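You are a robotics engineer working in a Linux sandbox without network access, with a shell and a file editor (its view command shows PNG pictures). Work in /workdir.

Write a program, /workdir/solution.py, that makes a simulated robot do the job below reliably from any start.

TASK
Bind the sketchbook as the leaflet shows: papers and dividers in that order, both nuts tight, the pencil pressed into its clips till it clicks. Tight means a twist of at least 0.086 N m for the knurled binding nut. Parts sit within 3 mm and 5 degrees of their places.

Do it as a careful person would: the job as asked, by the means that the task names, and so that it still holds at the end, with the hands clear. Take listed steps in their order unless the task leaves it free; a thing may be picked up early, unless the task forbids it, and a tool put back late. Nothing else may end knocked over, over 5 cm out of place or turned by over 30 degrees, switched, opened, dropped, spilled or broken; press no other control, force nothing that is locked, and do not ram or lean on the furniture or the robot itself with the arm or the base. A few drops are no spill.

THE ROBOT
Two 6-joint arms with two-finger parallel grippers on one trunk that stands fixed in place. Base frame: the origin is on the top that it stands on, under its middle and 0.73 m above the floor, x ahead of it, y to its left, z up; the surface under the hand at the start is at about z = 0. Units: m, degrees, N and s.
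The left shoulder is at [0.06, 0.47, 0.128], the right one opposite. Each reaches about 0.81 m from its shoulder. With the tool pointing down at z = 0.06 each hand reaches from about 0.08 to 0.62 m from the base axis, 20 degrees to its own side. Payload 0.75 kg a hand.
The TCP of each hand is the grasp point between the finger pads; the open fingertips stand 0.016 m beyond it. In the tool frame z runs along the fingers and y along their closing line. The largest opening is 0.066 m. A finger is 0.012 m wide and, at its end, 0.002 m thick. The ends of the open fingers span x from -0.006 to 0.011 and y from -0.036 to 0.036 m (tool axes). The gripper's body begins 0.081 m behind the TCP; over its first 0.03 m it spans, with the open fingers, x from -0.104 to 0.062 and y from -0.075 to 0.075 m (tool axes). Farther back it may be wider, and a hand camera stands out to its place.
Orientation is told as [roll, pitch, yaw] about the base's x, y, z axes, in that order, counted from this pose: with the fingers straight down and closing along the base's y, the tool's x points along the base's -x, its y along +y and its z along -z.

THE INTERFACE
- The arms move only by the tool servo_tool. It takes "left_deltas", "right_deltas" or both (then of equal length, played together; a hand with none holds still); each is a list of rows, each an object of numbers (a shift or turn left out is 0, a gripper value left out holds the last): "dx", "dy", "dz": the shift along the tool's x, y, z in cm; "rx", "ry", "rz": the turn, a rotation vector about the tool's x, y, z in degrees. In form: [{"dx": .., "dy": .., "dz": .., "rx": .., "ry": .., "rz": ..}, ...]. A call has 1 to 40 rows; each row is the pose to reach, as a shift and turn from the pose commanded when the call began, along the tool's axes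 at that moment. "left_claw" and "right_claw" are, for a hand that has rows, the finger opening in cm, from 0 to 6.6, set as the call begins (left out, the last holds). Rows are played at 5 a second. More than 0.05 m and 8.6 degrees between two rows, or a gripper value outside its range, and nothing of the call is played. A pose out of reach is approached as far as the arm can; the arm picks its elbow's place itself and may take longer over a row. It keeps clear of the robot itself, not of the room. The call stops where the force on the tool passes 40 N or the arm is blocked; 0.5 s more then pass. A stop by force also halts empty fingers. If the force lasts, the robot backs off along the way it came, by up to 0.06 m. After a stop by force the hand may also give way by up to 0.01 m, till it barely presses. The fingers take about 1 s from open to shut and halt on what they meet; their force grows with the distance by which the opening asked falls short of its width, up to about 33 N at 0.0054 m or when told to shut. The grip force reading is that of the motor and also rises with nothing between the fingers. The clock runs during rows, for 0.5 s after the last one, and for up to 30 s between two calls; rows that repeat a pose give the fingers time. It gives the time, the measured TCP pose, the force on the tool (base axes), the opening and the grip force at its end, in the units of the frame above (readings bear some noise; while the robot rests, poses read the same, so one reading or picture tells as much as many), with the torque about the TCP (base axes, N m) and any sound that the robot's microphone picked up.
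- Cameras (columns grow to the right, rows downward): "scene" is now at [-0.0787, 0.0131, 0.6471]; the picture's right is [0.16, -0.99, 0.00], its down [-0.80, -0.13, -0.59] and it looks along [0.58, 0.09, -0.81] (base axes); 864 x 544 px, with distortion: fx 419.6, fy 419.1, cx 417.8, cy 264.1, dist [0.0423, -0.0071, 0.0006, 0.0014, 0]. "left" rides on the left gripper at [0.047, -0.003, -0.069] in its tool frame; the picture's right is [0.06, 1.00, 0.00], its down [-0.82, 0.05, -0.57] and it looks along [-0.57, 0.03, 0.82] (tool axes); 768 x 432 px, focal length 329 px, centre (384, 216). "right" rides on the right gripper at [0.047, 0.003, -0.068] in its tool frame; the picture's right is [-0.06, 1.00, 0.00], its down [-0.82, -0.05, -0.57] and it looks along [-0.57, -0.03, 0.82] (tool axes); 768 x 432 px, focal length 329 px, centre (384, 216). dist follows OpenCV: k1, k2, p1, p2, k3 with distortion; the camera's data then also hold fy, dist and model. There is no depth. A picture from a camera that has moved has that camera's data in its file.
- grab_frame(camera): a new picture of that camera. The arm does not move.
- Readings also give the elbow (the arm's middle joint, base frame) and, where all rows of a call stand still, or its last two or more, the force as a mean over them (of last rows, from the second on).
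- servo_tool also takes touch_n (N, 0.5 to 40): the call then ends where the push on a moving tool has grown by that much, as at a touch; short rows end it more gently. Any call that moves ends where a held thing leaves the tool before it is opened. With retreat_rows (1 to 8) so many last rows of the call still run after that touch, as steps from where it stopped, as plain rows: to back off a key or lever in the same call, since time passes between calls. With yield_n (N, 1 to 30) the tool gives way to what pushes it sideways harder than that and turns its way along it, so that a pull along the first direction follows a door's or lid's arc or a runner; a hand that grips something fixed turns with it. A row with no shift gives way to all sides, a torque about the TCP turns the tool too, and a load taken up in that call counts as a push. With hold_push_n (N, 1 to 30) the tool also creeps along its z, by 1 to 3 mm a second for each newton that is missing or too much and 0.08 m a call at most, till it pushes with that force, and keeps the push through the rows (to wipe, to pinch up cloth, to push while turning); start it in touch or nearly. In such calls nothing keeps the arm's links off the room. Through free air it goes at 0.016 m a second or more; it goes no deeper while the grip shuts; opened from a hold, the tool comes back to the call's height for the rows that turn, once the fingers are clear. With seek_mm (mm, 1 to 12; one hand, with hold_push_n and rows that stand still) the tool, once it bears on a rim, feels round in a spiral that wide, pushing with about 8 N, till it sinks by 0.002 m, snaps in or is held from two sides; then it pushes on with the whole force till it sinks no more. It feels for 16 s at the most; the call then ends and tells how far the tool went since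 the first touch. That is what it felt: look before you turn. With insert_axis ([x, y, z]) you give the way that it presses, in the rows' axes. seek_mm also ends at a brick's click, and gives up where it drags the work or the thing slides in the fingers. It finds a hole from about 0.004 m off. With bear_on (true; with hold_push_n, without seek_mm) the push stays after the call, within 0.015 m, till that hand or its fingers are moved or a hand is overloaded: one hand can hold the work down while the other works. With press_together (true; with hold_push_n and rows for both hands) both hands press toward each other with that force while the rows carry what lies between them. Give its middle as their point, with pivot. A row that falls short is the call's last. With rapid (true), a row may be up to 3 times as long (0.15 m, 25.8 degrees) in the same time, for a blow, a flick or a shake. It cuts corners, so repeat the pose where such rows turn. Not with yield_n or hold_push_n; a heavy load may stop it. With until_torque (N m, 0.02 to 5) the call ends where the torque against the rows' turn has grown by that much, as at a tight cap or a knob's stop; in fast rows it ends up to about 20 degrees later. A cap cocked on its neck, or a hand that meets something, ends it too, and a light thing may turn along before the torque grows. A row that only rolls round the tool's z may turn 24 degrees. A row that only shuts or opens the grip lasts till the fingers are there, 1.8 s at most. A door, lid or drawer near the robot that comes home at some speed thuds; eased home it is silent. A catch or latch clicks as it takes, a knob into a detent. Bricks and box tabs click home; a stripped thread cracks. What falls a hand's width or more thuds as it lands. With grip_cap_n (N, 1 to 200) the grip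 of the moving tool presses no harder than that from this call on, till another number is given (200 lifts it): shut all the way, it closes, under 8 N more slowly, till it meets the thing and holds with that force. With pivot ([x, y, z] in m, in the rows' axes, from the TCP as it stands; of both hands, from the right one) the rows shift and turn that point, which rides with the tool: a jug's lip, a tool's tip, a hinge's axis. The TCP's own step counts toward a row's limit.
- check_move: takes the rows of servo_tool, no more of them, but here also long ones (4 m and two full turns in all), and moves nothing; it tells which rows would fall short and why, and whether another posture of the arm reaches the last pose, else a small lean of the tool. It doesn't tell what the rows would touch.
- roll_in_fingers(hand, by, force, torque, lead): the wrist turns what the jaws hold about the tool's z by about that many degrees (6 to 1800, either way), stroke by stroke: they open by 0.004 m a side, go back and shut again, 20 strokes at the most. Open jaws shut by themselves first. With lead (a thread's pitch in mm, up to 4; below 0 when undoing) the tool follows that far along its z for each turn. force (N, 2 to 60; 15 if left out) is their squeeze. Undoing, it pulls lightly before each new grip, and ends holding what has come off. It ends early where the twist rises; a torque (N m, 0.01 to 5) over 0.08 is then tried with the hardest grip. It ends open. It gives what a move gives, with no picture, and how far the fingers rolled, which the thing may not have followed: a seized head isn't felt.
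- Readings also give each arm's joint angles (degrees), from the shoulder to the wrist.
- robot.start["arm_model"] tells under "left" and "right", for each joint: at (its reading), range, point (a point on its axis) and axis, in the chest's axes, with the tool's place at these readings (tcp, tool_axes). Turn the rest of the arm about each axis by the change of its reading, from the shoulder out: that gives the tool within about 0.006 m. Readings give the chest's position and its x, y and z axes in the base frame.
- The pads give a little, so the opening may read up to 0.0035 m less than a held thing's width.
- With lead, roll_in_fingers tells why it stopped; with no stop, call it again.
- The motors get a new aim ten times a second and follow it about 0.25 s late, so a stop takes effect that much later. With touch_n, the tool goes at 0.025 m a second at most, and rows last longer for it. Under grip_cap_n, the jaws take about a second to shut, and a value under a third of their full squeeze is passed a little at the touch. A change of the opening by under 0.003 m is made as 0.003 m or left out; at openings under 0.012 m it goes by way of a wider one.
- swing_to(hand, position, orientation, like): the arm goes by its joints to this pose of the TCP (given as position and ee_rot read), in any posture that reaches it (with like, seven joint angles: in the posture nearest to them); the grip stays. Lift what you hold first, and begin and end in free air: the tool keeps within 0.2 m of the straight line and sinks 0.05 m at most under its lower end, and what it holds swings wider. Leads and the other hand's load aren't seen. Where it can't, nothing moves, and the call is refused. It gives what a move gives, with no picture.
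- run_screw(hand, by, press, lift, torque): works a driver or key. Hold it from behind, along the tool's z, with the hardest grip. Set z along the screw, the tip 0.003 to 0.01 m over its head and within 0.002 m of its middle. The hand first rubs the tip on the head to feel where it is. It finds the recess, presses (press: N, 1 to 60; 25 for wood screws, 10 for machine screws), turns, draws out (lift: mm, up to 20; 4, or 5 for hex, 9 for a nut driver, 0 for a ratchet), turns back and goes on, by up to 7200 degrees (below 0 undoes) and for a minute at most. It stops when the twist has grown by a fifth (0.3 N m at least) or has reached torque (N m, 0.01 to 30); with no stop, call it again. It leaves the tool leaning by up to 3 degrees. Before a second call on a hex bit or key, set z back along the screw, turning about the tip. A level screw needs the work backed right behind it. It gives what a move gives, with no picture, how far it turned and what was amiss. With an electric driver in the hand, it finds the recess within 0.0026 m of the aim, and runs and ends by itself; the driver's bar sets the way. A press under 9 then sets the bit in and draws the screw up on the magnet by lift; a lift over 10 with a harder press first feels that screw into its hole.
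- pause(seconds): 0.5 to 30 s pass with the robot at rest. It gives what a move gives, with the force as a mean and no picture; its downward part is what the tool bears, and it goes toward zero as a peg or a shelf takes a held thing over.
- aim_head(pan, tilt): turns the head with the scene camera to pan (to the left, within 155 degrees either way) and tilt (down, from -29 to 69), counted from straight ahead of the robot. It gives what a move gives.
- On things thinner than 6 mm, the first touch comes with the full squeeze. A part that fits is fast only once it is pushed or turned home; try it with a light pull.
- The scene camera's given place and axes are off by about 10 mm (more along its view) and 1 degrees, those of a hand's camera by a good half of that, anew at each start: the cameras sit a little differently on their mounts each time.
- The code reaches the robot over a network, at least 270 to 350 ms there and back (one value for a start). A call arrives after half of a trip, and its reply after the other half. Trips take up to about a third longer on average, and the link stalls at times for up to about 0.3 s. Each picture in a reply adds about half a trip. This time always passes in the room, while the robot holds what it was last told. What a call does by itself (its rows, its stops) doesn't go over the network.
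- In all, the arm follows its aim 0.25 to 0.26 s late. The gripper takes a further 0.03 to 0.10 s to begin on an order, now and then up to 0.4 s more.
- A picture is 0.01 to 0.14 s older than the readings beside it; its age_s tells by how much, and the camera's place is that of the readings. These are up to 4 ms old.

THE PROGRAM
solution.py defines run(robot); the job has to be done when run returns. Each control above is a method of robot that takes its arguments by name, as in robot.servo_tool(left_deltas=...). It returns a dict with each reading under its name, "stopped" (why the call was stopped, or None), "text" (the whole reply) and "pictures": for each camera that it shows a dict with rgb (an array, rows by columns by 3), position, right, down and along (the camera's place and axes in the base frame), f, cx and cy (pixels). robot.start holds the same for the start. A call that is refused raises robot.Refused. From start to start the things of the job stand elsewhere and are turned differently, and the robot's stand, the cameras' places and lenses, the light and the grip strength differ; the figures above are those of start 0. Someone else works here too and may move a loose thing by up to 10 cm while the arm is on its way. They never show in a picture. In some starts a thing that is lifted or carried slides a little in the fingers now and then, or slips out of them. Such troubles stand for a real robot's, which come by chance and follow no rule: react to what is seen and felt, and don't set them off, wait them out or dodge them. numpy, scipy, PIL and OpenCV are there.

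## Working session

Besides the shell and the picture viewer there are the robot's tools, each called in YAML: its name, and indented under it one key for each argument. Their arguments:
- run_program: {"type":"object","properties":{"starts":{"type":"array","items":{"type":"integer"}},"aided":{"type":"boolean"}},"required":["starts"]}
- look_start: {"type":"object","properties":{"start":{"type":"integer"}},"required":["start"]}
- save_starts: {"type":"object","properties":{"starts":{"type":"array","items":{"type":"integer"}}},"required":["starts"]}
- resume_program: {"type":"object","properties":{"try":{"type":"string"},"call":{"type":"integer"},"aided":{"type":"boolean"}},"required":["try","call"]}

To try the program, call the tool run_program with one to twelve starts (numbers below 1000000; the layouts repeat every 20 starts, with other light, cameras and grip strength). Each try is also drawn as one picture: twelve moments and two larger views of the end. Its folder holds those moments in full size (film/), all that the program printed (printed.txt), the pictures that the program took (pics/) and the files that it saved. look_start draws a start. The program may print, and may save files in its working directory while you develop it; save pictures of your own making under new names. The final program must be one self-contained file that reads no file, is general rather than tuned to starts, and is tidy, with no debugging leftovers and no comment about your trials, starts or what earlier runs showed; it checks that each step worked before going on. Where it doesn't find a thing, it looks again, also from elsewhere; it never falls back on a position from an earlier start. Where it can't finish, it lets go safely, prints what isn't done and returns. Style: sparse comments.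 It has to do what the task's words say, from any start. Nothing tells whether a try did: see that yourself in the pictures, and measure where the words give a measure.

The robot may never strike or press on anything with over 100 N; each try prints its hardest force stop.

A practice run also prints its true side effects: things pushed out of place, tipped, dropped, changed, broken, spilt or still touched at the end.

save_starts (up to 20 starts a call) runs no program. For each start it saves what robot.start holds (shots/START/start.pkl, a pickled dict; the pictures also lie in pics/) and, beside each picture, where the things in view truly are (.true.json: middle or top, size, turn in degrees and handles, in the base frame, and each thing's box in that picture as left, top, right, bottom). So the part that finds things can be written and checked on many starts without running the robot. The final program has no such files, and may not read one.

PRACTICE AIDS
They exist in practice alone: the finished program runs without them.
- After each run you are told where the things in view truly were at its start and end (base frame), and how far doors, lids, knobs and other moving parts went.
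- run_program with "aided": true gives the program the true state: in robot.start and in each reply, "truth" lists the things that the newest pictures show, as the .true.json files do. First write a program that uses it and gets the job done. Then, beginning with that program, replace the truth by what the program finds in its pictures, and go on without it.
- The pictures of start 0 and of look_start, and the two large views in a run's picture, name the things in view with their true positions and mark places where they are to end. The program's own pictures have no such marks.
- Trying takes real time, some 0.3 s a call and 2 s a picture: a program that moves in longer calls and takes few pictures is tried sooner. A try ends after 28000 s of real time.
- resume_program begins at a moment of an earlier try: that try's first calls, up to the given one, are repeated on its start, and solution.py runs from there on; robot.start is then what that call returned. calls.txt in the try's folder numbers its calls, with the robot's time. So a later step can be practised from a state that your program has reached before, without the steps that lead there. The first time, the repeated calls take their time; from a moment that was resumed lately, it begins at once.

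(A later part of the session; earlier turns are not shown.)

```bash
cd /workdir && ls && wc -l src/*.py dev/*.py && cat src/g_nuts.py
```

```text
dev
pics
runs
shots
solution.py
src
start0
v
   102 src/a_geom.py
   247 src/b_view.py
   130 src/c_parts.py
   123 src/c_small.py
   304 src/d_arm.py
   208 src/e_job.py
   122 src/f_leaves.py
   336 src/g_nuts.py
   128 src/h_pencil.py
    39 src/z_main.py
    13 dev/a1.py
    22 dev/a2.py
    10 dev/a3.py
    82 dev/arm1.py
    38 dev/base0.py
    21 dev/col.py
    80 dev/dbg.py
    39 dev/e1.py
    44 dev/e2.py
    36 dev/e3.py
    45 dev/e4.py
    21 dev/e5.py
    16 dev/e6.py
     4 dev/ed.py
    87 dev/fing.py
    22 dev/k1.py
    15 dev/k2.py
     6 dev/k3.py
    33 dev/kin0.py
    45 dev/lib.py
     9 dev/mont.py
     5 dev/res.py
    11 dev/show.py
    39 dev/t1.py
     7 dev/t10.py
     7 dev/t11.py
    20 dev/t12.py
     8 dev/t13.py
     7 dev/t14.py
    17 dev/t15.py
    14 dev/t16.py
    22 dev/t17.py
    13 dev/t18.py
    14 dev/t19.py
    28 dev/t2.py
    31 dev/t3.py
    35 dev/t4.py
    21 dev/t5.py
    38 dev/t6.py
     6 dev/t7.py
    12 dev/t8.py
    14 dev/t9.py
     7 dev/tr.py
    82 dev/x1.py
    34 dev/x2.py
    18 dev/x3.py
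    26 dev/x4.py
    30 dev/x5.py
     9 dev/x6.py
    22 dev/x7.py
     3 dev/x8.py
  3027 total


TURNING_PLACE = np.array([0.12, 0.2, 0])
TIPS = np.array([[10, 0, 17], [-4, 0, 16]]) * MM
NUT_OPENING = 33 * MM
# Where a hand looks for nuts: the side, y and a row of x.
LANES = [(0, 0.2, (0.14, 0.25, 0.36, 0.45)), (0, 0.03, (0.14, 0.25, 0.36)), (0, 0.37, (0.25, 0.36, 0.45)),
         (1, -0.2, (0.14, 0.25, 0.36, 0.45))]


class NutFitting:
    """Finds a nut, stands it upright if need be, and slides it over the plain end of a post."""

    def __init__(self, bench, post):
        self.bench, self.book, self.post = bench, bench.book, post
        self.arm, self.held = None, None

    def __call__(self, again):
        if again and self.held is not None and self.sits():
            return
        self.held = None
        nut, views = self.search()
        for _ in range(6):
            yaw, lean = self.choose_grip(nut, views)
            self.take(nut, yaw, lean)
            if lean == 0 and tilt_of(nut) < 10 * DEG:
                self.slide_on()
                return check(self.sits(), 'the nut does not sit on its post')
            nut, views = self.inspect(self.turn(lean, wrap(self.tilt_in(nut, yaw))))
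            check(nut is not None, 'the nut rolled away')
        raise Trouble('the nut does not stand upright')

    def search(self):
        bench, book = self.bench, self.book
        posts, refuted = apply(book.pose, POSTS), []

        def allowed(p):
            return 0.04 < p[0] < bench.leaflet + 0.03 and abs(p[1]) < 0.55
        for side, y, xs in LANES:
            arm, sightings = bench.arms[side], []
            self.arm = arm
            for x in xs:
                bench.travel(arm, hand_down([x, y, 0.18], 0))
                view = arm.look()
                for post in posts:
                    view.hide(post + box(24 * MM, 24 * MM, 36 * MM, 58 * MM))
                sightings += find_nuts(view, allowed)
                keep('scan', view)  #D
            log('sightings', *[fmt(s) + fmt(T[:3, 3] * 1e3) for s, T in sorted(sightings, key=lambda m: -m[0])[:8]])  #D
            fresh = 0
            for score, pose in sorted(sightings, key=lambda match: -match[0]):
                if score > 0.18 and fresh < 5 and all(norm((pose[:3, 3] - p)[:2]) > 15 * MM for p in refuted):
                    nut, views = self.inspect(pose[:3, 3])
                    if nut is not None:
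                        return nut, views
                    fresh, refuted = fresh + 1, refuted + [pose[:3, 3]]
        raise Trouble('no nut is in sight')

    def inspect(self, near):
        """Looks closely from several sides; gives the pose of the nut near this point, or None, and the pictures."""
        bench, arm, views, score, nut = self.bench, self.arm, [], 0, None
        floors = (0, BOARD) + (self.book.height - 4 * MM,) * bool(self.book.covers(near, 10 * MM))
        for yaw in np.array([-90, 0, -180, 90]) * arm.sign * DEG:
            goal = hand_down([*near[:2], CRUISE], yaw)
            if bench.fits(arm, goal, max(bench.leaflet - 10 * MM, near[0] + 10 * MM)):
                bench.travel(arm, goal)
                views.append(arm.look())
                score, nut = match_nut(views, near, 22 * MM if len(views) == 1 else 14 * MM, floors=floors)
                log('  inspect', score, nut[:3, 3] * 1e3, tilt_of(nut) / DEG, np.arctan2(nut[1, 2], nut[0, 2]) / DEG)  #D
                keep('inspect', views[-1], T=nut, shape='nut_edges')  #D
                near = nut[:3, 3]
                if score < 0.15 or (len(views) > 1 and not 0.22 < score < 0.45):
                    break
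        on_post = nut is not None and np.linalg.norm((apply(self.book.pose, POSTS) - near)[:, :2], axis=1).min() < 12 * MM
        return nut if score > 0.33 and not on_post else None, views

    @staticmethod
    def tilt_in(nut, yaw):
        """The nut's tilt, signed as the lean of a hand at this yaw."""
        axis = rot(-EZ * yaw) @ nut[:3, 2]
        return np.arctan2(axis[0] + 1e-6, axis[2])

    @staticmethod
    def grip_pose(nut, yaw, lean):
        tool = backed(hand_down(nut[:3, 3], yaw, lean), TIP - 6 * MM)
        short = lowest(nut, NUT_EDGES[:, :3]) + 0.5 * MM - lowest(tool, TIPS)
        return backed(tool, np.clip(short / np.cos(lean), 0, 2.5 * MM))

    def choose_grip(self, nut, views):
        """The yaw and lean at which the fingers have room and that leave the least to turn."""
        bench, arm, tilt = self.bench, self.arm, tilt_of(nut)
        across = 10 * DEG < tilt < 170 * DEG
        yaws = np.arctan2(nut[1, 2], nut[0, 2]) + np.array([0, np.pi]) if across else np.arange(-180, 180, 15) * DEG
        grips = [(yaw, lean * DEG) for yaw in yaws for lean in (0, -12, 12, -25, 25)]
        if tilt > 170 * DEG and norm((nut[:3, 3] - self.turning_place())[:2]) < 25 * MM:
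            grips.append((self.turning_yaw(1), 35 * DEG))
        fingers = np.array([[x + 2 * MM + x * up * 45, side * (NUT_OPENING / 2 + y + 0.3 * up * (y > 0)), TIP - up]
                            for x in (-7 * MM, 0, 7 * MM) for y in (-2 * MM, 5 * MM) for side in (1, -1)
                            for up in np.arange(0, 30, 4) * MM])

        def cost(grip):
            tool = self.grip_pose(nut, *grip)
            leaflet = max(bench.leaflet - 10 * MM, nut[0, 3] + 10 * MM)
            if not all(bench.fits(arm, backed(tool, d), leaflet) for d in (0, 0.03)):
                return np.inf
            left_over = abs(self.tilt_in(nut, grip[0]) - grip[1])
            if tilt > 170 * DEG:
                left_over = -DEG * 90 if grip[1] > 30 * DEG else abs(grip[1])
            return 10 * blocked(views, apply(tool, fingers)).mean() + 2 * left_over + 0.05 * abs(arm.solve(tool)[5])
        costs = [cost(grip) for grip in grips]
        log('  grip', np.array(grips[np.argmin(costs)]) / DEG, min(costs), blocked(views, apply(self.grip_pose(nut, *grips[np.argmin(costs)]), fingers)).mean())  #D
        check(min(costs) < np.inf, 'the nut is out of reach')
        return grips[np.argmin(costs)]

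    def take(self, nut, yaw, lean):
        arm = self.arm
        self.bench.travel(arm, backed(self.grip_pose(nut, yaw, lean), 0.028))
        view = arm.look()
        shifts = np.mgrid[-20:21, -20:21, 0:1].T[0] * 0.4 * MM
        scores = nut_scores(view, nut, shifts)
        guess = shifted(nut, shifts[np.unravel_index(np.argmax(scores), scores.shape)])
        found = fit(view, nut_edges, guess, spread(2, 0.5, 0.3, 5), (4, 2.5, 2))
        log('  take', scores.max(), found.share, gap(nut, found.pose) * U6)  #D
        keep('take', view, T=found.pose, shape='nut_edges')  #D
        check(scores.max() > 0.2, 'the nut is not where it was')
        nut = shifted(nut, (found.pose[:3, 3] - nut[:3, 3]) * [1, 1, 0])
        goal = self.grip_pose(nut, yaw, lean)
        arm.grip(NUT_OPENING)
        arm.move(backed(goal, 12 * MM), pace=0.01)
        arm.land(goal, tolerance=0.5 * MM, short=0.5 * MM, above=3 * MM if lean else 6 * MM)
        log('  at', arm.miss(goal) * U6)  #D
        self.held = inv(arm.tool) @ nut
        self.held[1, 3] = 0
        arm.seize(2 * NUT_RADIUS, 200, 'nut')
        arm.move(backed(arm.tool, 0.035), pace=0.012)

    def turning_place(self):
        return TURNING_PLACE * [1, self.arm.sign, 1]

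    def turning_yaw(self, lean):
        """The yaw at which a hand with this lean has its body over the bare strip of table in front of the robot."""
        return self.arm.sign * 65 * DEG + np.pi * (lean > 0)

    def turn(self, lean, tilt):
        """Sets the nut down with the hand leaning the other way, so that it ends nearer to upright; gives the place."""
        arm, place = self.arm, self.turning_place()
        after = np.clip(lean - tilt, -40 * DEG, 35 * DEG)
        if abs(wrap(tilt + after - lean)) > 110 * DEG:
            after = lean
        tool = hand_down([0, 0, 0], self.turning_yaw(after), after)
        low = min(lowest(tool @ self.held, NUT_EDGES[:, :3]), lowest(tool, TIPS))
        goal = shifted(tool, place - (tool @ self.held)[:3, 3] * [1, 1, 0] + EZ * (0.5 * MM - low))
        self.bench.travel(arm, shifted(goal, EZ * 0.02))
        arm.land(goal, tolerance=3 * MM)
        log('  turned', lean / DEG, after / DEG, tilt / DEG, arm.miss(goal) * U6)  #D
        keep('turn', arm.look(), T=arm.tool @ self.held, shape='nut_edges')  #D
        arm.release(NUT_OPENING - 4 * MM)
        keep('turn', arm.look())  #D
        arm.grip(OPEN)
        arm.move(backed(arm.tool, 0.04), pace=0.012)
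        self.held = None
        return place + EZ * NUT_FOOT

    def see_held(self):
        arm, view = self.arm, self.arm.look()
        guesses = [arm.tool @ nudged(self.held, np.r_[0, 0, 0, EY * lean * DEG]) for lean in (0, -20, 20)]
        found = fit_nut(view, guesses, spread(2, 0.7, 8, 0.01))
        log('  nut held', found.share, (inv(arm.tool) @ found.pose)[:3, 3] * 1e3, tilt_of(found.pose) / DEG)  #D
        keep('nut held', view, T=found.pose, shape='lambda e: NUT_FACE')  #D
        check(abs(arm.opening - 2 * NUT_RADIUS) < 3 * MM and found.share > 0.4, 'the nut is not in the fingers')
        view.hide(apply(found.pose, NUT_EDGES[:, :3]))
        self.held = inv(arm.tool) @ found.pose
        return view

    def over(self, z, aside=0.0):
        """The tool's pose that has the nut upright, with its foot this far over the top of the post."""
        book, arm = self.book, self.arm
        hand = hand_down([0, 0, 0], yaw_of(book.pose) + np.pi * (arm.sign < 0))
        axis = (hand @ self.held)[:3, 2]
        if axis[2] < np.cos(6 * DEG):
            hand = frame([0, 0, 0], rot(np.cross(axis, EZ))) @ hand
        foot = apply(book.pose, POSTS[self.post] + [aside * arm.sign, 0, POST_TOP + z])
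        return shifted(hand, foot - apply(hand @ self.held, -EZ * NUT_FOOT))

    def miss(self):
        return apply(inv(self.book.pose) @ self.arm.tool @ self.held, -EZ * NUT_FOOT) - POSTS[self.post] - EZ * POST_TOP

    def slide_on(self):
        """Sets the nut on the post and feels for the bore. Once it has sunk to the thread it can't be lifted off."""
        arm, book = self.arm, self.book
        self.bench.travel(arm, self.over(10 * MM, 10 * MM), 0.09)
        for _ in range(4):
            arm.move(self.over(8 * MM, 10 * MM), pace=0.01)
            self.bench.see_posts(self.see_held(), [self.post])
            foot = apply(self.held, -EZ * NUT_FOOT)
            arm.move(self.over(6 * MM), pace=0.01)
            arm.line_up(self.over(0), foot, 0.4 * MM, (2.5 * MM, 8 * MM), 6)
            arm.sink(apply(self.over(-5 * MM), foot)[2], foot)
            log('  sunk', self.miss() * 1e3)  #D
            sank = self.miss()[2] < -4.5 * MM or arm.seek()
            log('  down', sank, self.miss() * 1e3, arm.reply['stopped'])  #D
            if sank and self.miss()[2] < -2.5 * MM and norm(self.miss()[:2]) < 6 * MM:
                break
            arm.move(raised(arm.tool, 0.085), pace=0.01)
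            arm.resync()
            book.pose = level(book.pose, 0)
        else:
            raise Trouble('the nut does not go onto its post')
        arm.release(NUT_OPENING)
        arm.move(raised(arm.tool, 0.1), pace=0.015)
        arm.resync()
        arm.grip(OPEN)
        book.pose = level(book.pose, 0)

    def sits(self):
        """Looks whether the nut is on its post; if so the book notes it."""
        arm, book = self.arm, self.book
        at = apply(book.pose, POSTS[self.post] + EZ * (POST_TOP + 3 * MM))
        self.bench.travel(arm, hand_down(at + EZ * 0.037, yaw_of(book.pose) + np.pi * (arm.sign < 0)))
        found = see_nut_on(arm, at, 2)
        sits = found.share > 0.6 and norm(found.pose[:3, 3] - at) < 6 * MM
        if sits:
            book.nuts[self.post] = at[2]
        return sits


def see_nut_on(arm, near, doubt):
    """Fits the face of an upright nut near this point, whose height is known to within doubt millimetres."""
    view = arm.look()
    shifts = np.mgrid[-20:21, -20:21, 0:1].T[0] * 0.45 * MM
    scores = nut_scores(view, frame(near), shifts)
    best = near + shifts[np.unravel_index(np.argmax(scores), scores.shape)]
    guesses = [frame(p + EZ * z * doubt * MM) for p in (best, near) for z in (0, -1, 1)]
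    found = fit_nut(view, guesses, spread(3, doubt, 0.5, 0.01))
    log('  nut on', scores.max(), found.share, found.pose[:3, 3] * 1e3)  #D
    keep('nut on', view, T=found.pose, shape='lambda e: NUT_FACE')  #D
    return found


PITCH = 0.8 * MM
# The torque that the wrist has to reach: the 0.086 N m that count as tight, and its own friction.
TIGHT = 0.086 + 0.06
# A nut that is set on its post spins freely for more turns than these.
FREE_TURNS = 5.7


class Tightening:
    """Spins a nut down in long strokes, then tightens it while the other hand keeps the book from turning along."""

    def __init__(self, bench, post):
        self.bench, self.book, self.post = bench, bench.book, post
        self.arm, self.holder = bench.arms[post], bench.arms[1 - post]
        self.free, self.strokes = FREE_TURNS * 2 * np.pi, 0

    def __call__(self, again):
        if self.free > DEG:
            self.run_down()
        mark(self.bench, 'run%d' % self.post)  #D
        self.hold_book()
        self.tighten()

    def grip_pose(self, nut, clear):
        return frame([*nut[:2], self.book.height + clear + TIP], self.arm.tool[:3, :3])

    def straddle(self, roll, clear):
        """Comes down round the nut with the last joint at this angle and the fingertips clear of the strip by so much."""
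        arm, book = self.arm, self.book
        near = apply(book.pose, POSTS[self.post] + EZ * book.nuts[self.post])
        q = arm.solve(hand_down([*near[:2], 0.095], yaw_of(book.pose) + np.pi * (arm.sign < 0)))
        check(q is not None, 'the nut is out of reach')
        above = arm.fk(np.r_[q[:5], roll] + arm.errors[:6])
        if norm(arm.miss(above)[:2]) > 0.08:
            arm.move(shifted(above, EY * arm.sign * 0.08))
        arm.move(above)
        arm.grip(NUT_OPENING)
        found = see_nut_on(arm, near, 0.7)
        check(found.share > 0.5, 'the nut is not on its post')
        arm.land(self.grip_pose(found.pose[:3, 3], clear), tolerance=MM)

    def stroke(self, end, pace):
        arm = self.arm
        twist = arm.roll(end, 0, pace)
        log('    spun', twist, arm.opening * 1e3, arm.tool[:3, 3] * 1e3, truth('knurl', 'back'))  #D
        check(abs(arm.opening - 2 * NUT_RADIUS) < 3 * MM, 'the fingers lost the nut')
        return twist

    def run_down(self):
        arm = self.arm
        end = arm.clockwise * (arm.limits[5, 1] - 4 * DEG)
        self.bench.visit_book(arm)
        self.bench.park(self.holder)
        self.straddle(arm.q[5], 4 * MM)
        while self.free > DEG:
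            sweep = min(self.free, 2 * abs(end))
            arm.roll(end - arm.clockwise * sweep, NUT_OPENING)
            self.free -= sweep
            self.book.nuts[self.post] -= PITCH * sweep / (2 * np.pi)
            self.stroke(end, 23 * DEG)
        arm.roll(0, NUT_OPENING)
        arm.move(raised(arm.tool, 0.1), pace=0.015)

    def hold_book(self):
        """Comes round the far end of the book, leaning away from the other hand."""
        holder = self.holder
        self.bench.visit_book(holder)
        end = turned(self.book.pose, holder.sign > 0)
        goal = backed(end @ hand_down([70 * MM, 0, 22 * MM], 0, 30 * DEG), TIP)
        holder.move(raised(holder.tool, 0.1), shifted(goal, EZ * 0.07))
        holder.move(shifted(goal, EZ * 0.03), goal, pace=0.012)
        log('  holder', holder.miss(goal) * U6)  #D
        check(norm(holder.miss(goal)[:3]) < 8 * MM, 'the fingers did not pass round the book')

    def tighten(self):
        """Turns, with the gripper's long side away from the other hand, till the pads slip on a nut that is down."""
        arm, book, holder = self.arm, self.book, self.holder
        middle, seated, clear = arm.limits[5, 1] - 62 * DEG, book.height + NUT_FOOT, 2.5 * MM
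        start, end = middle + arm.clockwise * np.array([-54, 54]) * DEG
        self.straddle(middle, clear)
        arm.roll(start, NUT_OPENING)
        holder.grip(0, 20)
        check(abs(holder.opening - WIDTH) < 4 * MM, 'the fingers missed the book')
        for _ in range(14):
            twist = self.stroke(end, 10 * DEG)
            self.strokes += 1
            arm.roll(start, NUT_OPENING)
            found = see_nut_on(arm, np.r_[arm.tool[:2, 3], book.nuts[self.post]], 1)
            check(found.share > 0.6, 'the nut is not between the fingers')
            if self.strokes > 3 and twist > TIGHT and found.pose[2, 3] < seated + 0.7 * MM:
                break
            if norm(arm.miss(self.grip_pose(found.pose[:3, 3], clear))[:3]) > 1.8 * MM:
                arm.move(self.grip_pose(found.pose[:3, 3], clear), pace=0.005)
        else:
            raise Trouble('the nut does not come tight')
        holder.grip(OPEN)
        holder.move(backed(holder.tool, 0.06), pace=0.02)
        arm.move(raised(arm.tool, 0.1), pace=0.015)
```

```bash
cd /workdir && cat src/d_arm.py src/e_job.py
```

```text
JOINTS = [0, 1, 3, 4, 5, 6]
OPEN = 66 * MM
TIP = 16.5 * MM
ARM_STIFFNESS, WRIST_STIFFNESS = np.array([200, 205, 360]), 10
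# One finger in the tool frame, with y counted from its pad: both corners of its tip and a point up each edge.
FINGER = np.array([[8.6, 0.4, 17.4], [-1.2, -0.1, 16.0], [15.6, 18.1, -20.0], [-18.3, 4.7, -30.0]]) * MM


def fingers(opening):
    return [(FINGER + [0, opening / 2, 0]) * [1, side, 1] for side in (1, -1)]


def finger_edges(opening):
    rows = []
    for side, (a, b, c, d) in zip((1, -1), fingers(opening)):
        rows += [line(a, b, EZ, 1.5 * MM), line(a, c, EY * side, 1.5 * MM), line(b, d, -EY * side, 2 * MM)]
    return np.vstack(rows)


class Arm:
    """One arm with its camera. It learns the errors of its joints and makes up for their friction."""

    def __init__(self, robot, side):
        self.robot, self.side, self.sign = robot, side, 1 if side == 'left' else -1
        model, chest = robot.start['arm_model'][side], np.array(robot.start['chest position'])
        self.zero = np.radians(model['at'])[JOINTS]
        self.limits = np.radians(model['range'])[JOINTS]
        self.points = np.array(model['point'])[JOINTS] + chest
        self.axes = unit(np.array(model['axis'])[JOINTS])
        self.home = frame(model['tcp'] + chest, Rotation.from_matrix(np.transpose(model['tool_axes'])).as_matrix())
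        self.mount = inv(self.home) @ given_pose(robot.start['pictures'][side])
        self.mount[:3, 3] = np.array([46.8, -2.9 * self.sign, -69]) * MM
        # Six joint offsets, the camera's shift and turn on its mount, and x, y and yaw of a landmark.
        self.errors = np.zeros(15)
        self.doubt = np.diag(np.r_[np.array([1, 0.6, 1, 2.5, 2.5, 2.5]) * DEG, [5 * MM] * 3, [0.6 * DEG] * 3, 0, 0, 0] ** 2)
        self.trim = np.zeros((2, 6))
        self.aim, self.adrift = None, True
        self.source, self.heard = None, ''
        self.base = np.eye(4)
        self.take(robot.start)

    def chain(self, q):
        T, axes, points = self.base, [], []
        for axis, point, angle in zip(self.axes, self.points, q - self.zero):
            axes.append(T[:3, :3] @ axis)
            points.append(apply(T, point))
            R = rot(axis * angle)
            T = T @ frame(point - R @ point, R)
        return T @ self.home, np.array(axes), np.array(points)

    def fk(self, q):
        return self.chain(q)[0]

    def ik(self, goal, q):
        for _ in range(40):
            T, axes, points = self.chain(q)
            J = np.vstack([np.cross(axes, T[:3, 3] - points).T, axes.T])
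            change = np.linalg.solve(J.T @ J + 1e-6 * np.eye(6), J.T @ gap(T, goal))
            q = q + change * min(1, 0.3 / max(np.abs(change).max(), 1e-9))
            if np.abs(change).max() < 1e-5:
                break
        return q

    @property
    def clockwise(self):
        return np.sign(self.axes[5] @ self.home[:3, 2])

    @property
    def tool(self):
        return self.fk(self.q + self.errors[:6])

    def camera(self, q):
        return self.fk(q + self.errors[:6]) @ self.mount @ frame(self.errors[6:9], rot(self.errors[9:12]))

    def solve(self, goal):
        """The joint readings at which the tool is truly at goal, or None."""
        q = self.q + self.errors[:6]
        here, there = (np.arctan2(*(T[:3, 3] - self.points[0])[1::-1]) for T in (self.tool, goal))
        q[0] += wrap(there - here) * self.axes[0, 2]
        q[5] += yaw_of(inv(self.fk(q)) @ goal) * self.clockwise
        q = self.ik(goal, q)
        missed = norm(gap(self.fk(q), goal))
        q = q - self.errors[:6]
        q[5] = wrap(q[5])
        inside = np.all((q > self.limits[:, 0] + 2 * DEG) & (q < self.limits[:, 1] - 2 * DEG))
        return q if inside and missed < 1e-3 else None

    def take(self, reply):
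        self.reply = reply
        R = Rotation.from_euler('xyz', reply[self.side + '_ee_rot'], degrees=True).as_matrix() @ DOWN
        pose = self.base @ frame(reply[self.side + '_position'], R)
        self.q = self.ik(pose, np.radians(reply[self.side + '_joint angles'])[JOINTS])
        self.opening = reply[self.side + '_opening']
        self.heard += str(reply.get('heard', ''))
        if reply.get('heard'): log('HEARD', reply['heard'])  #D

    def slack(self, q):
        """How far each joint's aim must lead it to move it down or up."""
        points = self.chain(q)[2]
        out = norm((points[4] - points[0])[:2])
        return np.array([[-0.15, -0.1 - 4.9 * out, -0.7, -0.15, -0.2, -0.2],
                         [0.15, 0.3 - 1.1 * out, 0.0, 0.15, 0.2, 0.2]]) * DEG + self.trim

    def swing(self, q):
        """Goes by the joints, after which the commanded pose is known exactly."""
        aim = q + self.slack(q)[0] * [0, 1, 1, 0, 0, 0]
        T = inv(self.base) @ self.fk(aim)
        angles = Rotation.from_matrix(T[:3, :3] @ DOWN).as_euler('xyz', degrees=True)
        self.take(self.robot.swing_to(hand=self.side, position=T[:3, 3].tolist(), orientation=angles.tolist(),
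                                      like=np.degrees(np.insert(aim, 2, 0)).tolist()))
        self.aim, self.adrift = aim, False

    def send(self, steps, **options):
        rows = [dict(zip(('dx', 'dy', 'dz', 'rx', 'ry', 'rz'), np.r_[D[:3, 3] * 100, rotvec(D[:3, :3]) / DEG].tolist()))
                for D in steps]
        self.take(self.robot.servo_tool(**{self.side + '_deltas': rows}, **options))

    def play(self, aims, **options):
        path = [self.aim]
        for aim in aims:
            d, turn = gap(self.fk(path[-1]), self.fk(aim)), aim - path[-1]
            n = max(norm(d[:3]) / (45 * MM), norm(d[3:]) / (8 * DEG)) if turn[:5].any() else abs(turn[5]) / (23.5 * DEG)
            path += list(np.linspace(path[-1], aim, int(n) + 2)[1:])
        for i in range(1, len(path), 40):
            base = inv(self.fk(self.aim))
            self.send([base @ self.fk(aim) for aim in path[i:i + 40]], **options)
            self.aim = path[i:i + 40][-1]
            if self.reply['stopped']:
                self.aim, self.adrift = self.q, True
                log('STOP', self.reply['stopped'])  #D
                raise Trouble(f'the {self.side} arm was stopped: {self.reply["stopped"]}')

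    def move(self, *goals, pace=0.035, **options):
        """Goes through these poses in straight lines."""
        q, lead, aims = self.q, self.aim - self.q, []
        for goal in goals:
            end = self.solve(goal)
            if end is None:
                raise Trouble(f'the {self.side} arm cannot reach {np.round(goal[:3, 3], 2)}')
            start, origin = q, self.fk(q + self.errors[:6])[:3, 3]
            n = 1 + int(1.4 * max(norm(goal[:3, 3] - origin) / pace, np.abs(end - start).max() / (8 * DEG)))
            for s in np.sin(np.arange(1, n + 1) / n * np.pi / 2) ** 2:
                seed = start + s * (end - start) + self.errors[:6]
                pose = frame(origin + s * (goal[:3, 3] - origin), self.fk(seed)[:3, :3])
                last, q = q, self.ik(pose, seed) - self.errors[:6]
                lead = np.clip(lead + 25 * (q - last), *self.slack(q))
                aims.append(q + lead)
        self.play(aims + aims[-1:] * 3, **options)
        edges, late = self.slack(q), q - self.q
        for side in (0, 1):
            sliding = (lead == edges[side]) & (np.abs(q - start) > DEG) & (np.abs(late) < 0.6 * DEG)
            self.trim[side] += 0.3 * late * sliding

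    def steps(self, goal, point):
        """Joint changes that take a point of the tool to its place in goal, and how the first three move it.

        The wrist moves in jerks, so it is left alone where it is nearly right.
        """
        q = self.q + self.errors[:6]
        T, axes, points = self.chain(q)
        change = self.ik(goal, q) - q
        change[3:] *= np.abs(change[3:]) > np.array([0.6, 0.7, 0.25]) * DEG
        J = np.cross(axes, apply(T, point) - points).T
        change[:3] = np.linalg.solve(J[:, :3], apply(goal, point) - apply(T, point) - J[:, 3:] @ change[3:])
        return change, J[:, :3]

    def nudge(self, change, rows=2):
        """Pushes the joints that are to move past their friction, and leaves the others where it holds them best."""
        lead, (low, high) = self.aim - self.q, self.slack(self.q)
        push = np.where(change > 0, np.clip(lead, high - 0.05 * DEG, high + 0.3 * DEG),
                        np.clip(lead, low - 0.3 * DEG, low + 0.05 * DEG))
        lead = np.where(change == 0, (low + high) / 2, push)
        self.play([self.q + lead + change * min(1, (k + 1) / max(1, rows - 2)) for k in range(rows)])

    def line_up(self, goal, point=np.zeros(3), tolerance=0.4 * MM, hover=(3.5 * MM, 10 * MM), tries=14):
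        """Holds a point above its place in goal, so that lowering the shoulder alone takes it there."""
        for _ in range(tries):
            change, J = self.steps(goal, point)
            above = -change[1] * J[2, 1]
            change[:3] *= np.abs(change[:3]) * np.linalg.norm(J[:2], axis=0) > tolerance
            change[1] = 0 if hover[0] < above < hover[1] else (np.mean(hover) - above) / J[2, 1]
            if not change.any():
                return True
            self.nudge(change)
        return False

    def sink(self, z, point=np.zeros(3)):
        """Lowers a point of the tool to this height by the shoulder alone."""
        rate = self.steps(self.tool, point)[1][2, 1]
        self.nudge(np.eye(6)[1] * (z - apply(self.tool, point)[2]) / rate, 7)

    def land(self, goal, point=np.zeros(3), tolerance=0.8 * MM, short=MM, above=6 * MM):
        """Comes straight down to goal from just above it."""
        self.move(shifted(goal, EZ * above), pace=0.01)
        self.line_up(goal, point, tolerance, (above / 2, above + 4 * MM), 8)
        z = apply(goal, point)[2]
        for _ in range(3):
            if apply(self.tool, point)[2] > z + short:
                self.sink(z, point)

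    def bearing(self, push):
        """The aim at which the joints stay and the tool presses down with this force."""
        T, axes, points = self.chain(self.q)
        torques = np.cross(axes, T[:3, 3] - points) @ (-EZ * push)
        return self.q + self.slack(self.q).mean(0) + np.r_[torques[:3] / ARM_STIFFNESS, 0, 0, 0]

    def press(self, push):
        self.play(list(np.linspace(self.aim, self.bearing(push), 5)[1:]))

    def seek(self):
        """Feels round for a hole under what the hand bears on; gives whether it sank."""
        self.send([np.eye(4)] * 3, hold_push_n=5, seek_mm=4)
        self.aim, self.adrift = self.bearing(0), True
        return 'sank' in (self.reply['stopped'] or '')

    def roll(self, angle, opening, pace=23 * DEG):
        """Sets the fingers, then turns the last joint alone to this angle; gives the torque that it is left with."""
        start = self.bearing(0)
        turning = np.linspace(start, np.r_[start[:5], angle], 2 + int(abs(angle - start[5]) / pace))[1:]
        self.play([self.aim, *turning], **{self.side + '_claw': opening * 100}, grip_cap_n=200)
        return abs(self.aim - self.q)[5] * WRIST_STIFFNESS

    def miss(self, goal, point=np.zeros(3)):
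        T = self.tool
        return np.r_[apply(goal, point) - apply(T, point), gap(T, goal)[3:]]

    def grip(self, opening, force=200):
        self.play([self.bearing(0)] * 5, **{self.side + '_claw': opening * 100}, grip_cap_n=force)

    def seize(self, width, force, what):
        """Shuts the fingers on a thing of this width and notes where it can be put back."""
        source = self.tool
        self.grip(0, force)
        log('  seized', what, self.opening * 1e3, self.reply[self.side + '_grasp_force'])  #D
        check(-3.5 * MM < self.opening - width < 2 * MM, f'the fingers missed the {what}')
        self.source = source

    def release(self, opening):
        self.source = None
        self.grip(min(OPEN, opening))

    def resync(self):
        if self.adrift:
            self.swing(self.q)

    def look(self):
        pic = self.robot.grab_frame(camera=self.side)['pictures'][self.side]
        view = View(pic, self.camera(self.q))
        for finger in fingers(self.opening):
            a, b, c, d = view.pixel(apply(self.tool, finger))
            view.hide(np.array([a, b, a + 8 * (c - a), b + 8 * (d - b)]), flat=True)
        return view

    def update(self, H, miss, noise, gate=np.inf):
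        S = H @ self.doubt @ H.T + noise
        if miss @ np.linalg.solve(S, miss) > gate:
            return False
        gain = self.doubt @ H.T @ np.linalg.inv(S)
        self.errors = self.errors + gain @ miss
        self.doubt = self.doubt - gain @ S @ gain.T
        return True

    def find_fingers(self):
        """Learns where the camera sits on the hand from the outline of the open fingers."""
        pic = self.robot.grab_frame(camera=self.side)['pictures'][self.side]
        view, rows = View(pic, self.mount), finger_edges(OPEN)
        light = cv2.GaussianBlur(view.tone[..., 2], (0, 0), 1.7)
        uv = view.pixel(rows[:, :3])
        normal = unit(view.pixel(rows[:, :3] + 1e-4 * rows[:, 3:6]) - uv)[:, ::-1] * [1, -1]
        normal *= np.sign((normal * (view.pixel(rows[:, :3] + 1e-4 * rows[:, 6:]) - uv)).sum(1))[:, None]
        shifts = np.mgrid[-16:17, -16:17, -20:21:4].reshape(3, -1).T * MM @ self.mount[:3, :3].T
        uv = view.pixel(rows[:, :3] + shifts[:, None])
        contrast = np.clip(sample(light, uv + 4 * normal) - sample(light, uv - 4 * normal), -0.5, 0.5)
        best = shifts[np.argmax(contrast @ (1 + 2 * rows[:, 8]))]
        rows[:, 2] -= TIP
        found = fit(view, lambda eye: rows, frame(best + EZ * TIP), spread(6, 6, 1, 1), (6, 3, 2.5))
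        H = np.hstack([np.zeros((6, 6)), camera_effect(view.pose, found.pose), np.zeros((6, 3))])
        noise = np.linalg.inv(found.info + np.eye(6)) + np.diag(spread(0.3, 0.3, 2, 2) ** 2)
        return found.share > 0.6 and self.update(H, gap(found.pose, frame(EZ * TIP)), noise)

    def learn(self, view, found, height, same):
        """Learns from a thing that lies level at a known height; same if it is the one last seen, unmoved."""
        self.doubt[:6, :6] += np.eye(6) * (0.05 * DEG) ** 2
        if not same:
            self.errors[12:] = [*found.pose[:2, 3], yaw_of(found.pose)]
            self.doubt[12:], self.doubt[:, 12:] = 0, 0
            self.doubt[12:, 12:] = np.diag([0.03, 0.03, 0.2]) ** 2
        _, axes, points = self.chain(self.q + self.errors[:6])
        joints = np.vstack([np.cross(axes, found.pose[:3, 3] - points).T, axes.T])
        H = np.hstack([joints, camera_effect(view.pose, found.pose), -np.eye(6)[:, [0, 1, 5]]])
        noise = np.linalg.inv(found.info + np.eye(6)) + np.diag(spread(0.3, 0.5, 0.3, 0.15) ** 2)
        if not self.update(H, gap(found.pose, flat([*self.errors[12:14], height], self.errors[14])), noise, 40):
            return same and self.learn(view, found, height, False)
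        found.pose = self.camera(self.q) @ inv(view.pose) @ found.pose
        view.pose = self.camera(self.q)
        return True


def camera_effect(camera, thing):
    """How a shift and a turn of the camera move the pose at which it sees a thing."""
    R = camera[:3, :3]
    return np.block([[R, np.cross(R.T, thing[:3, 3] - camera[:3, 3]).T], [np.zeros((3, 3)), R]])


BENCH = flat([0.22, 0.015, 0], -90 * DEG)
CRUISE = 0.085
LEAFLET_SLOPE = np.tan(27 * DEG)
# The front of the gripper's body and of its camera, in the tool frame.
BODY = np.array([[x, y, -81] for x in np.linspace(-104, 62, 5) for y in np.linspace(-75, 75, 5)] + [[64, 0, -57]]) * MM


def grasp(T, flip, along, depth):
    """The tool's pose for a grip across a thing's long edges, with the fingertips depth below its underside."""
    return turned(T, flip) @ hand_down([along, 0, TIP - depth], 0)


class Bench:
    """The two arms, what the scene camera shows, and the book."""

    def __init__(self, robot):
        self.robot = robot
        self.left, self.right = self.arms = [Arm(robot, side) for side in ('left', 'right')]
        self.book = Book()
        self.scene, self.scene_shift, self.leaflet = None, np.zeros(3), None

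    def other(self, arm):
        return self.arms[arm is self.left]

    def nearer(self, point):
        return self.arms[int(point[1] < 0)]

    def travel(self, arm, goal, height=CRUISE):
        """Goes up, across and down, once the other arm is out of the way."""
        other = self.other(arm)
        if abs(other.tool[1, 3] - goal[1, 3]) < 0.3 or other.tool[1, 3] * other.sign < 0.2:
            self.park(other, 0.33 if goal[1, 3] * other.sign < 0.06 else 0.5)
        self.cross(arm, goal, height)

    def cross(self, arm, goal, height=CRUISE):
        way = [raised(T, height) for T in (arm.tool, goal) if T[2, 3] < height - 3 * MM]
        arm.move(*way, goal)

    def park(self, arm, out=0.5):
        self.cross(arm, hand_down([0.3, out * arm.sign, 0.22 if out > 0.4 else 0.15], -(out < 0.4) * arm.sign * 90 * DEG))

    def fits(self, arm, tool, leaflet):
        """Whether the arm reaches this pose with its gripper's body clear of the leaflet and the book."""
        body = apply(tool, BODY)
        return ((body[:, 0] - LEAFLET_SLOPE * body[:, 2]).max() < leaflet
                and not (self.book.covers(body, 25 * MM) & (body[:, 2] < 62 * MM)).any() and arm.solve(tool) is not None)

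    def let_go(self):
        """Puts back what a hand still carries and takes both hands up and clear."""
        for arm in self.arms:
            if arm.source is not None and arm.opening > 3 * MM:
                with suppress(Trouble):
                    self.cross(arm, shifted(arm.source, EZ * 10 * MM))
                    arm.move(arm.source, pace=0.005)
            with suppress(Trouble):
                arm.release(arm.opening + 12 * MM)
        for arm in sorted(self.arms, key=lambda arm: arm.tool[2, 3]):
            for _ in range(2):
                with suppress(Trouble, self.robot.Refused):
                    arm.move(raised(backed(arm.tool, 0.03), 0.1), pace=0.015)
                    arm.grip(OPEN)
                    arm.resync()
                    break

    def survey(self):
        for arm in self.arms:
            self.park(arm)
        self.robot.aim_head(pan=0, tilt=55)
        pic = self.robot.grab_frame(camera='scene')['pictures']['scene']
        self.scene = View(pic, shifted(given_pose(pic), self.scene_shift))
        white, _, grid = self.scene.plan(self.scene.likeness('white'), np.array([0.5, 0, 0]), (0.12, 0.1), 2 * MM)
        self.leaflet = grid[0, np.argmax(white.mean(0) > 0.4), 0]
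        log('leaflet', self.leaflet * 1e3)  #D
        keep('scene', self.scene)  #D

    def spot(self, leaf, z, back=False):
        """Finds a leaf in the scene picture; the back cover differs from the front one by having no label."""
        def allowed(places):
            blue = sample(cv2.blur(self.scene.likeness('blue'), (3, 3)), self.scene.pixel(places))
            return 1 if leaf.colour != 'blue' or leaf.width < WIDTH else blue if back else 1 - 0.7 * blue
        score, top = find_bar(self.scene, leaf.colour, (LENGTH, leaf.width), np.array([0.3, 0, z + leaf.thick]),
                              (0.24, 0.52), np.arange(-180, 0, 4) * DEG, 2.5 * MM, allowed)
        log('spot', leaf.name, score, top[:3, 3] * 1e3, yaw_of(top) / DEG)  #D
        check(score > 0.25, f'the {leaf.name} is not in sight')
        return shifted(top, -EZ * leaf.thick)

    def spot_book(self):
        face, seat = self.book.face()
        pose = self.spot(face, seat[2, 3], len(self.book.leaves) == 1)
        about = self.book.pose is not None and abs(wrap(yaw_of(pose) - yaw_of(self.book.pose))) > np.pi / 2
        return turned(pose, about) @ inv(seat)

    def free_place(self, wish, size, vacated=lambda pts: False):
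        """The place nearest to wish where the table is bare over this size along x and y."""
        res = 2.5 * MM
        table, _, grid = self.scene.plan(self.scene.likeness('table'), wish, (0.2, 0.25), res)
        bare = cv2.morphologyEx(((table > 0.3) | vacated(grid)).astype(np.uint8), cv2.MORPH_CLOSE, np.ones((4, 4)))
        room = cv2.erode(bare, np.ones((int(size[1] / res), int(size[0] / res))))
        room = cv2.distanceTransform(room, cv2.DIST_L2, 3) * res
        cost = np.linalg.norm((grid - wish) * [1, 1.5, 0], axis=2) + 4 * np.maximum(0, 30 * MM - room) + (room == 0)
        k = np.unravel_index(np.argmin(cost + (grid[..., 0] < wish[0] - 0.06)), cost.shape)
        log('free', grid[k] * 1e3, room[k] * 1e3)  #D
        return grid[k]

    def see_book(self, arm, learn=None, view=None):
        """Updates the book's pose from a hand picture; learn is as for Arm.learn, if the arm is to learn from it."""
        book, view = self.book, view or arm.look()
        face, seat = book.face()
        score, guess = find_leaf(view, face, book.pose @ seat, 0.05, 12)
        ways = [guess, turned(guess)][:1 + (len(book.leaves) == 1)]
        room = spread(10, 1.5, 0.6, 4) if learn is None else spread(10, 10, 4, 4)
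        found = max((book.fit(view, T @ inv(seat), room) for T in ways),
                    key=lambda f: sum(book.find_posts(view, f.pose, 3 * MM)[0]))
        keep('book', view, T=found.pose, n=len(book.leaves), nuts=dict(book.nuts))  #D
        log('book', score, found.share, gap(book.pose, found.pose) * U6, arm.errors[:6] / DEG)  #D
        check(score > 0.3 and found.share > 0.4, 'the book is not where it was')
        if learn is not None:
            arm.learn(view, found, 0, learn)
        book.pose = level(found.pose, 0)
        return view

    def visit_book(self, arm):
        """Looks at the book from above, and searches for it if it has been moved."""
        for last in (False, True):
            self.travel(arm, grasp(self.book.pose, arm is self.right, -0.055, -self.book.height - 0.06))
            arm.grip(OPEN)
            try:
                return self.see_book(arm)
            except Trouble:
                if last:
                    raise
            self.survey()
            self.book.pose = self.spot_book()

    def see_posts(self, view, between):
        """Updates the book's pose from its posts, so that it is most exact at the top of these."""
        book = self.book
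        scores, guess = book.find_posts(view, book.pose)
        found = book.fit_posts(view, guess, spread(10, 0.7, 0.4, 4))
        log('  posts', scores, found.share, gap(book.pose, found.pose) * U6)  #D
        keep('posts', view, T=found.pose, n=len(book.leaves))  #D
        check(max(scores[k] for k in between) > 0.25, 'the posts are not where they were')
        top, pose = POSTS[between].mean(0) + EZ * POST_TOP, level(found.pose, 0)
        book.pose = shifted(pose, apply(found.pose, top) - apply(pose, top))

    def wake(self):
        for arm in self.arms:
            arm.swing(arm.solve(hand_down([0.3, 0.5 * arm.sign, 0.22], 0)))
            for yaw in (40, -40, 0):
                if arm.find_fingers():
                    break
                arm.move(hand_down([0.3, 0.3 * arm.sign, 0.22], yaw * DEG))

    def place_book(self):
        """Moves the book to where both arms can work on it, with the spine away from the robot."""
        book = self.book
        self.survey()
        book.pose = seen = self.spot_book()
        arm = self.nearer(seen[:3, 3])

        def best_flip(*poses):
            def cost(flip):
                qs = [arm.solve(raised(grasp(T, flip, 0, 0), CRUISE)) for T in poses]
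                return np.inf if any(q is None for q in qs) else sum(abs(q[5]) for q in qs) + np.ptp([q[5] for q in qs])
            return min((0, 1), key=cost)
        place = self.free_place(BENCH[:3, 3], (WIDTH, LENGTH + 16 * MM), lambda pts: book.covers(pts, 8 * MM))
        self.travel(arm, grasp(seen, best_flip(seen), -0.02, -0.075))
        self.see_book(arm, False)
        flip = best_flip(book.pose, frame(place, BENCH[:3, :3]))
        for along, height in ((-0.02, 0.06), (0, 0.015)):
            self.cross(arm, grasp(book.pose, flip, along, -height), 0 if height < 0.05 else 0.07)
            self.see_book(arm, True)
        place = frame(place + np.clip(book.pose[:3, 3] - seen[:3, 3], -0.03, 0.03), BENCH[:3, :3])
        start, end = (grasp(T, flip, 0, 0) for T in (book.pose, place))
        arm.land(shifted(start, -EZ * 0.5 * MM))
        arm.seize(WIDTH, 20, 'back cover')
        arm.move(shifted(start, EZ * 0.04), shifted(end, EZ * 0.04), shifted(end, EZ * 6 * MM), pace=0.02)
        arm.move(shifted(end, -EZ * MM), pace=0.005)
        arm.release(OPEN)
        book.pose = place
        arm.move(raised(end, CRUISE))

    def calibrate(self, arm):
        for k, (along, yaw, height) in enumerate([(-0.05, 0, 0.1), (-0.02, 35, 0.065), (-0.02, -35, 0.065), (0, 0, 0.065)]):
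            goal = self.book.pose @ flat([0, 0, 0], yaw * DEG) @ grasp(np.eye(4), arm is self.right, along, -height)
            if arm.solve(goal) is not None:
                self.travel(arm, goal, 0.07)
                self.see_book(arm, k > 0)

    def set_up(self):
        """Places the book and brings both arms and the scene camera to agree on where it is."""
        self.place_book()
        self.calibrate(self.right)
        seen = self.book.pose
        self.calibrate(self.left)
        change = gap(seen, self.book.pose)
        log('arms differ', change * U6)  #D
        check(norm(change[:3]) < 0.04 and abs(change[5]) < 7 * DEG, 'the book was moved')
        self.right.base = self.book.pose @ inv(seen) @ self.right.base
        self.survey()
        shift = self.book.pose[:3, 3] - self.spot_book()[:3, 3]
        log('scene shift', shift * 1e3)  #D
        check(norm(shift) < 0.06, 'the book was moved')
        self.scene_shift = self.scene_shift + shift
        self.scene.pose = shifted(self.scene.pose, shift)
        self.leaflet += shift[0]
```

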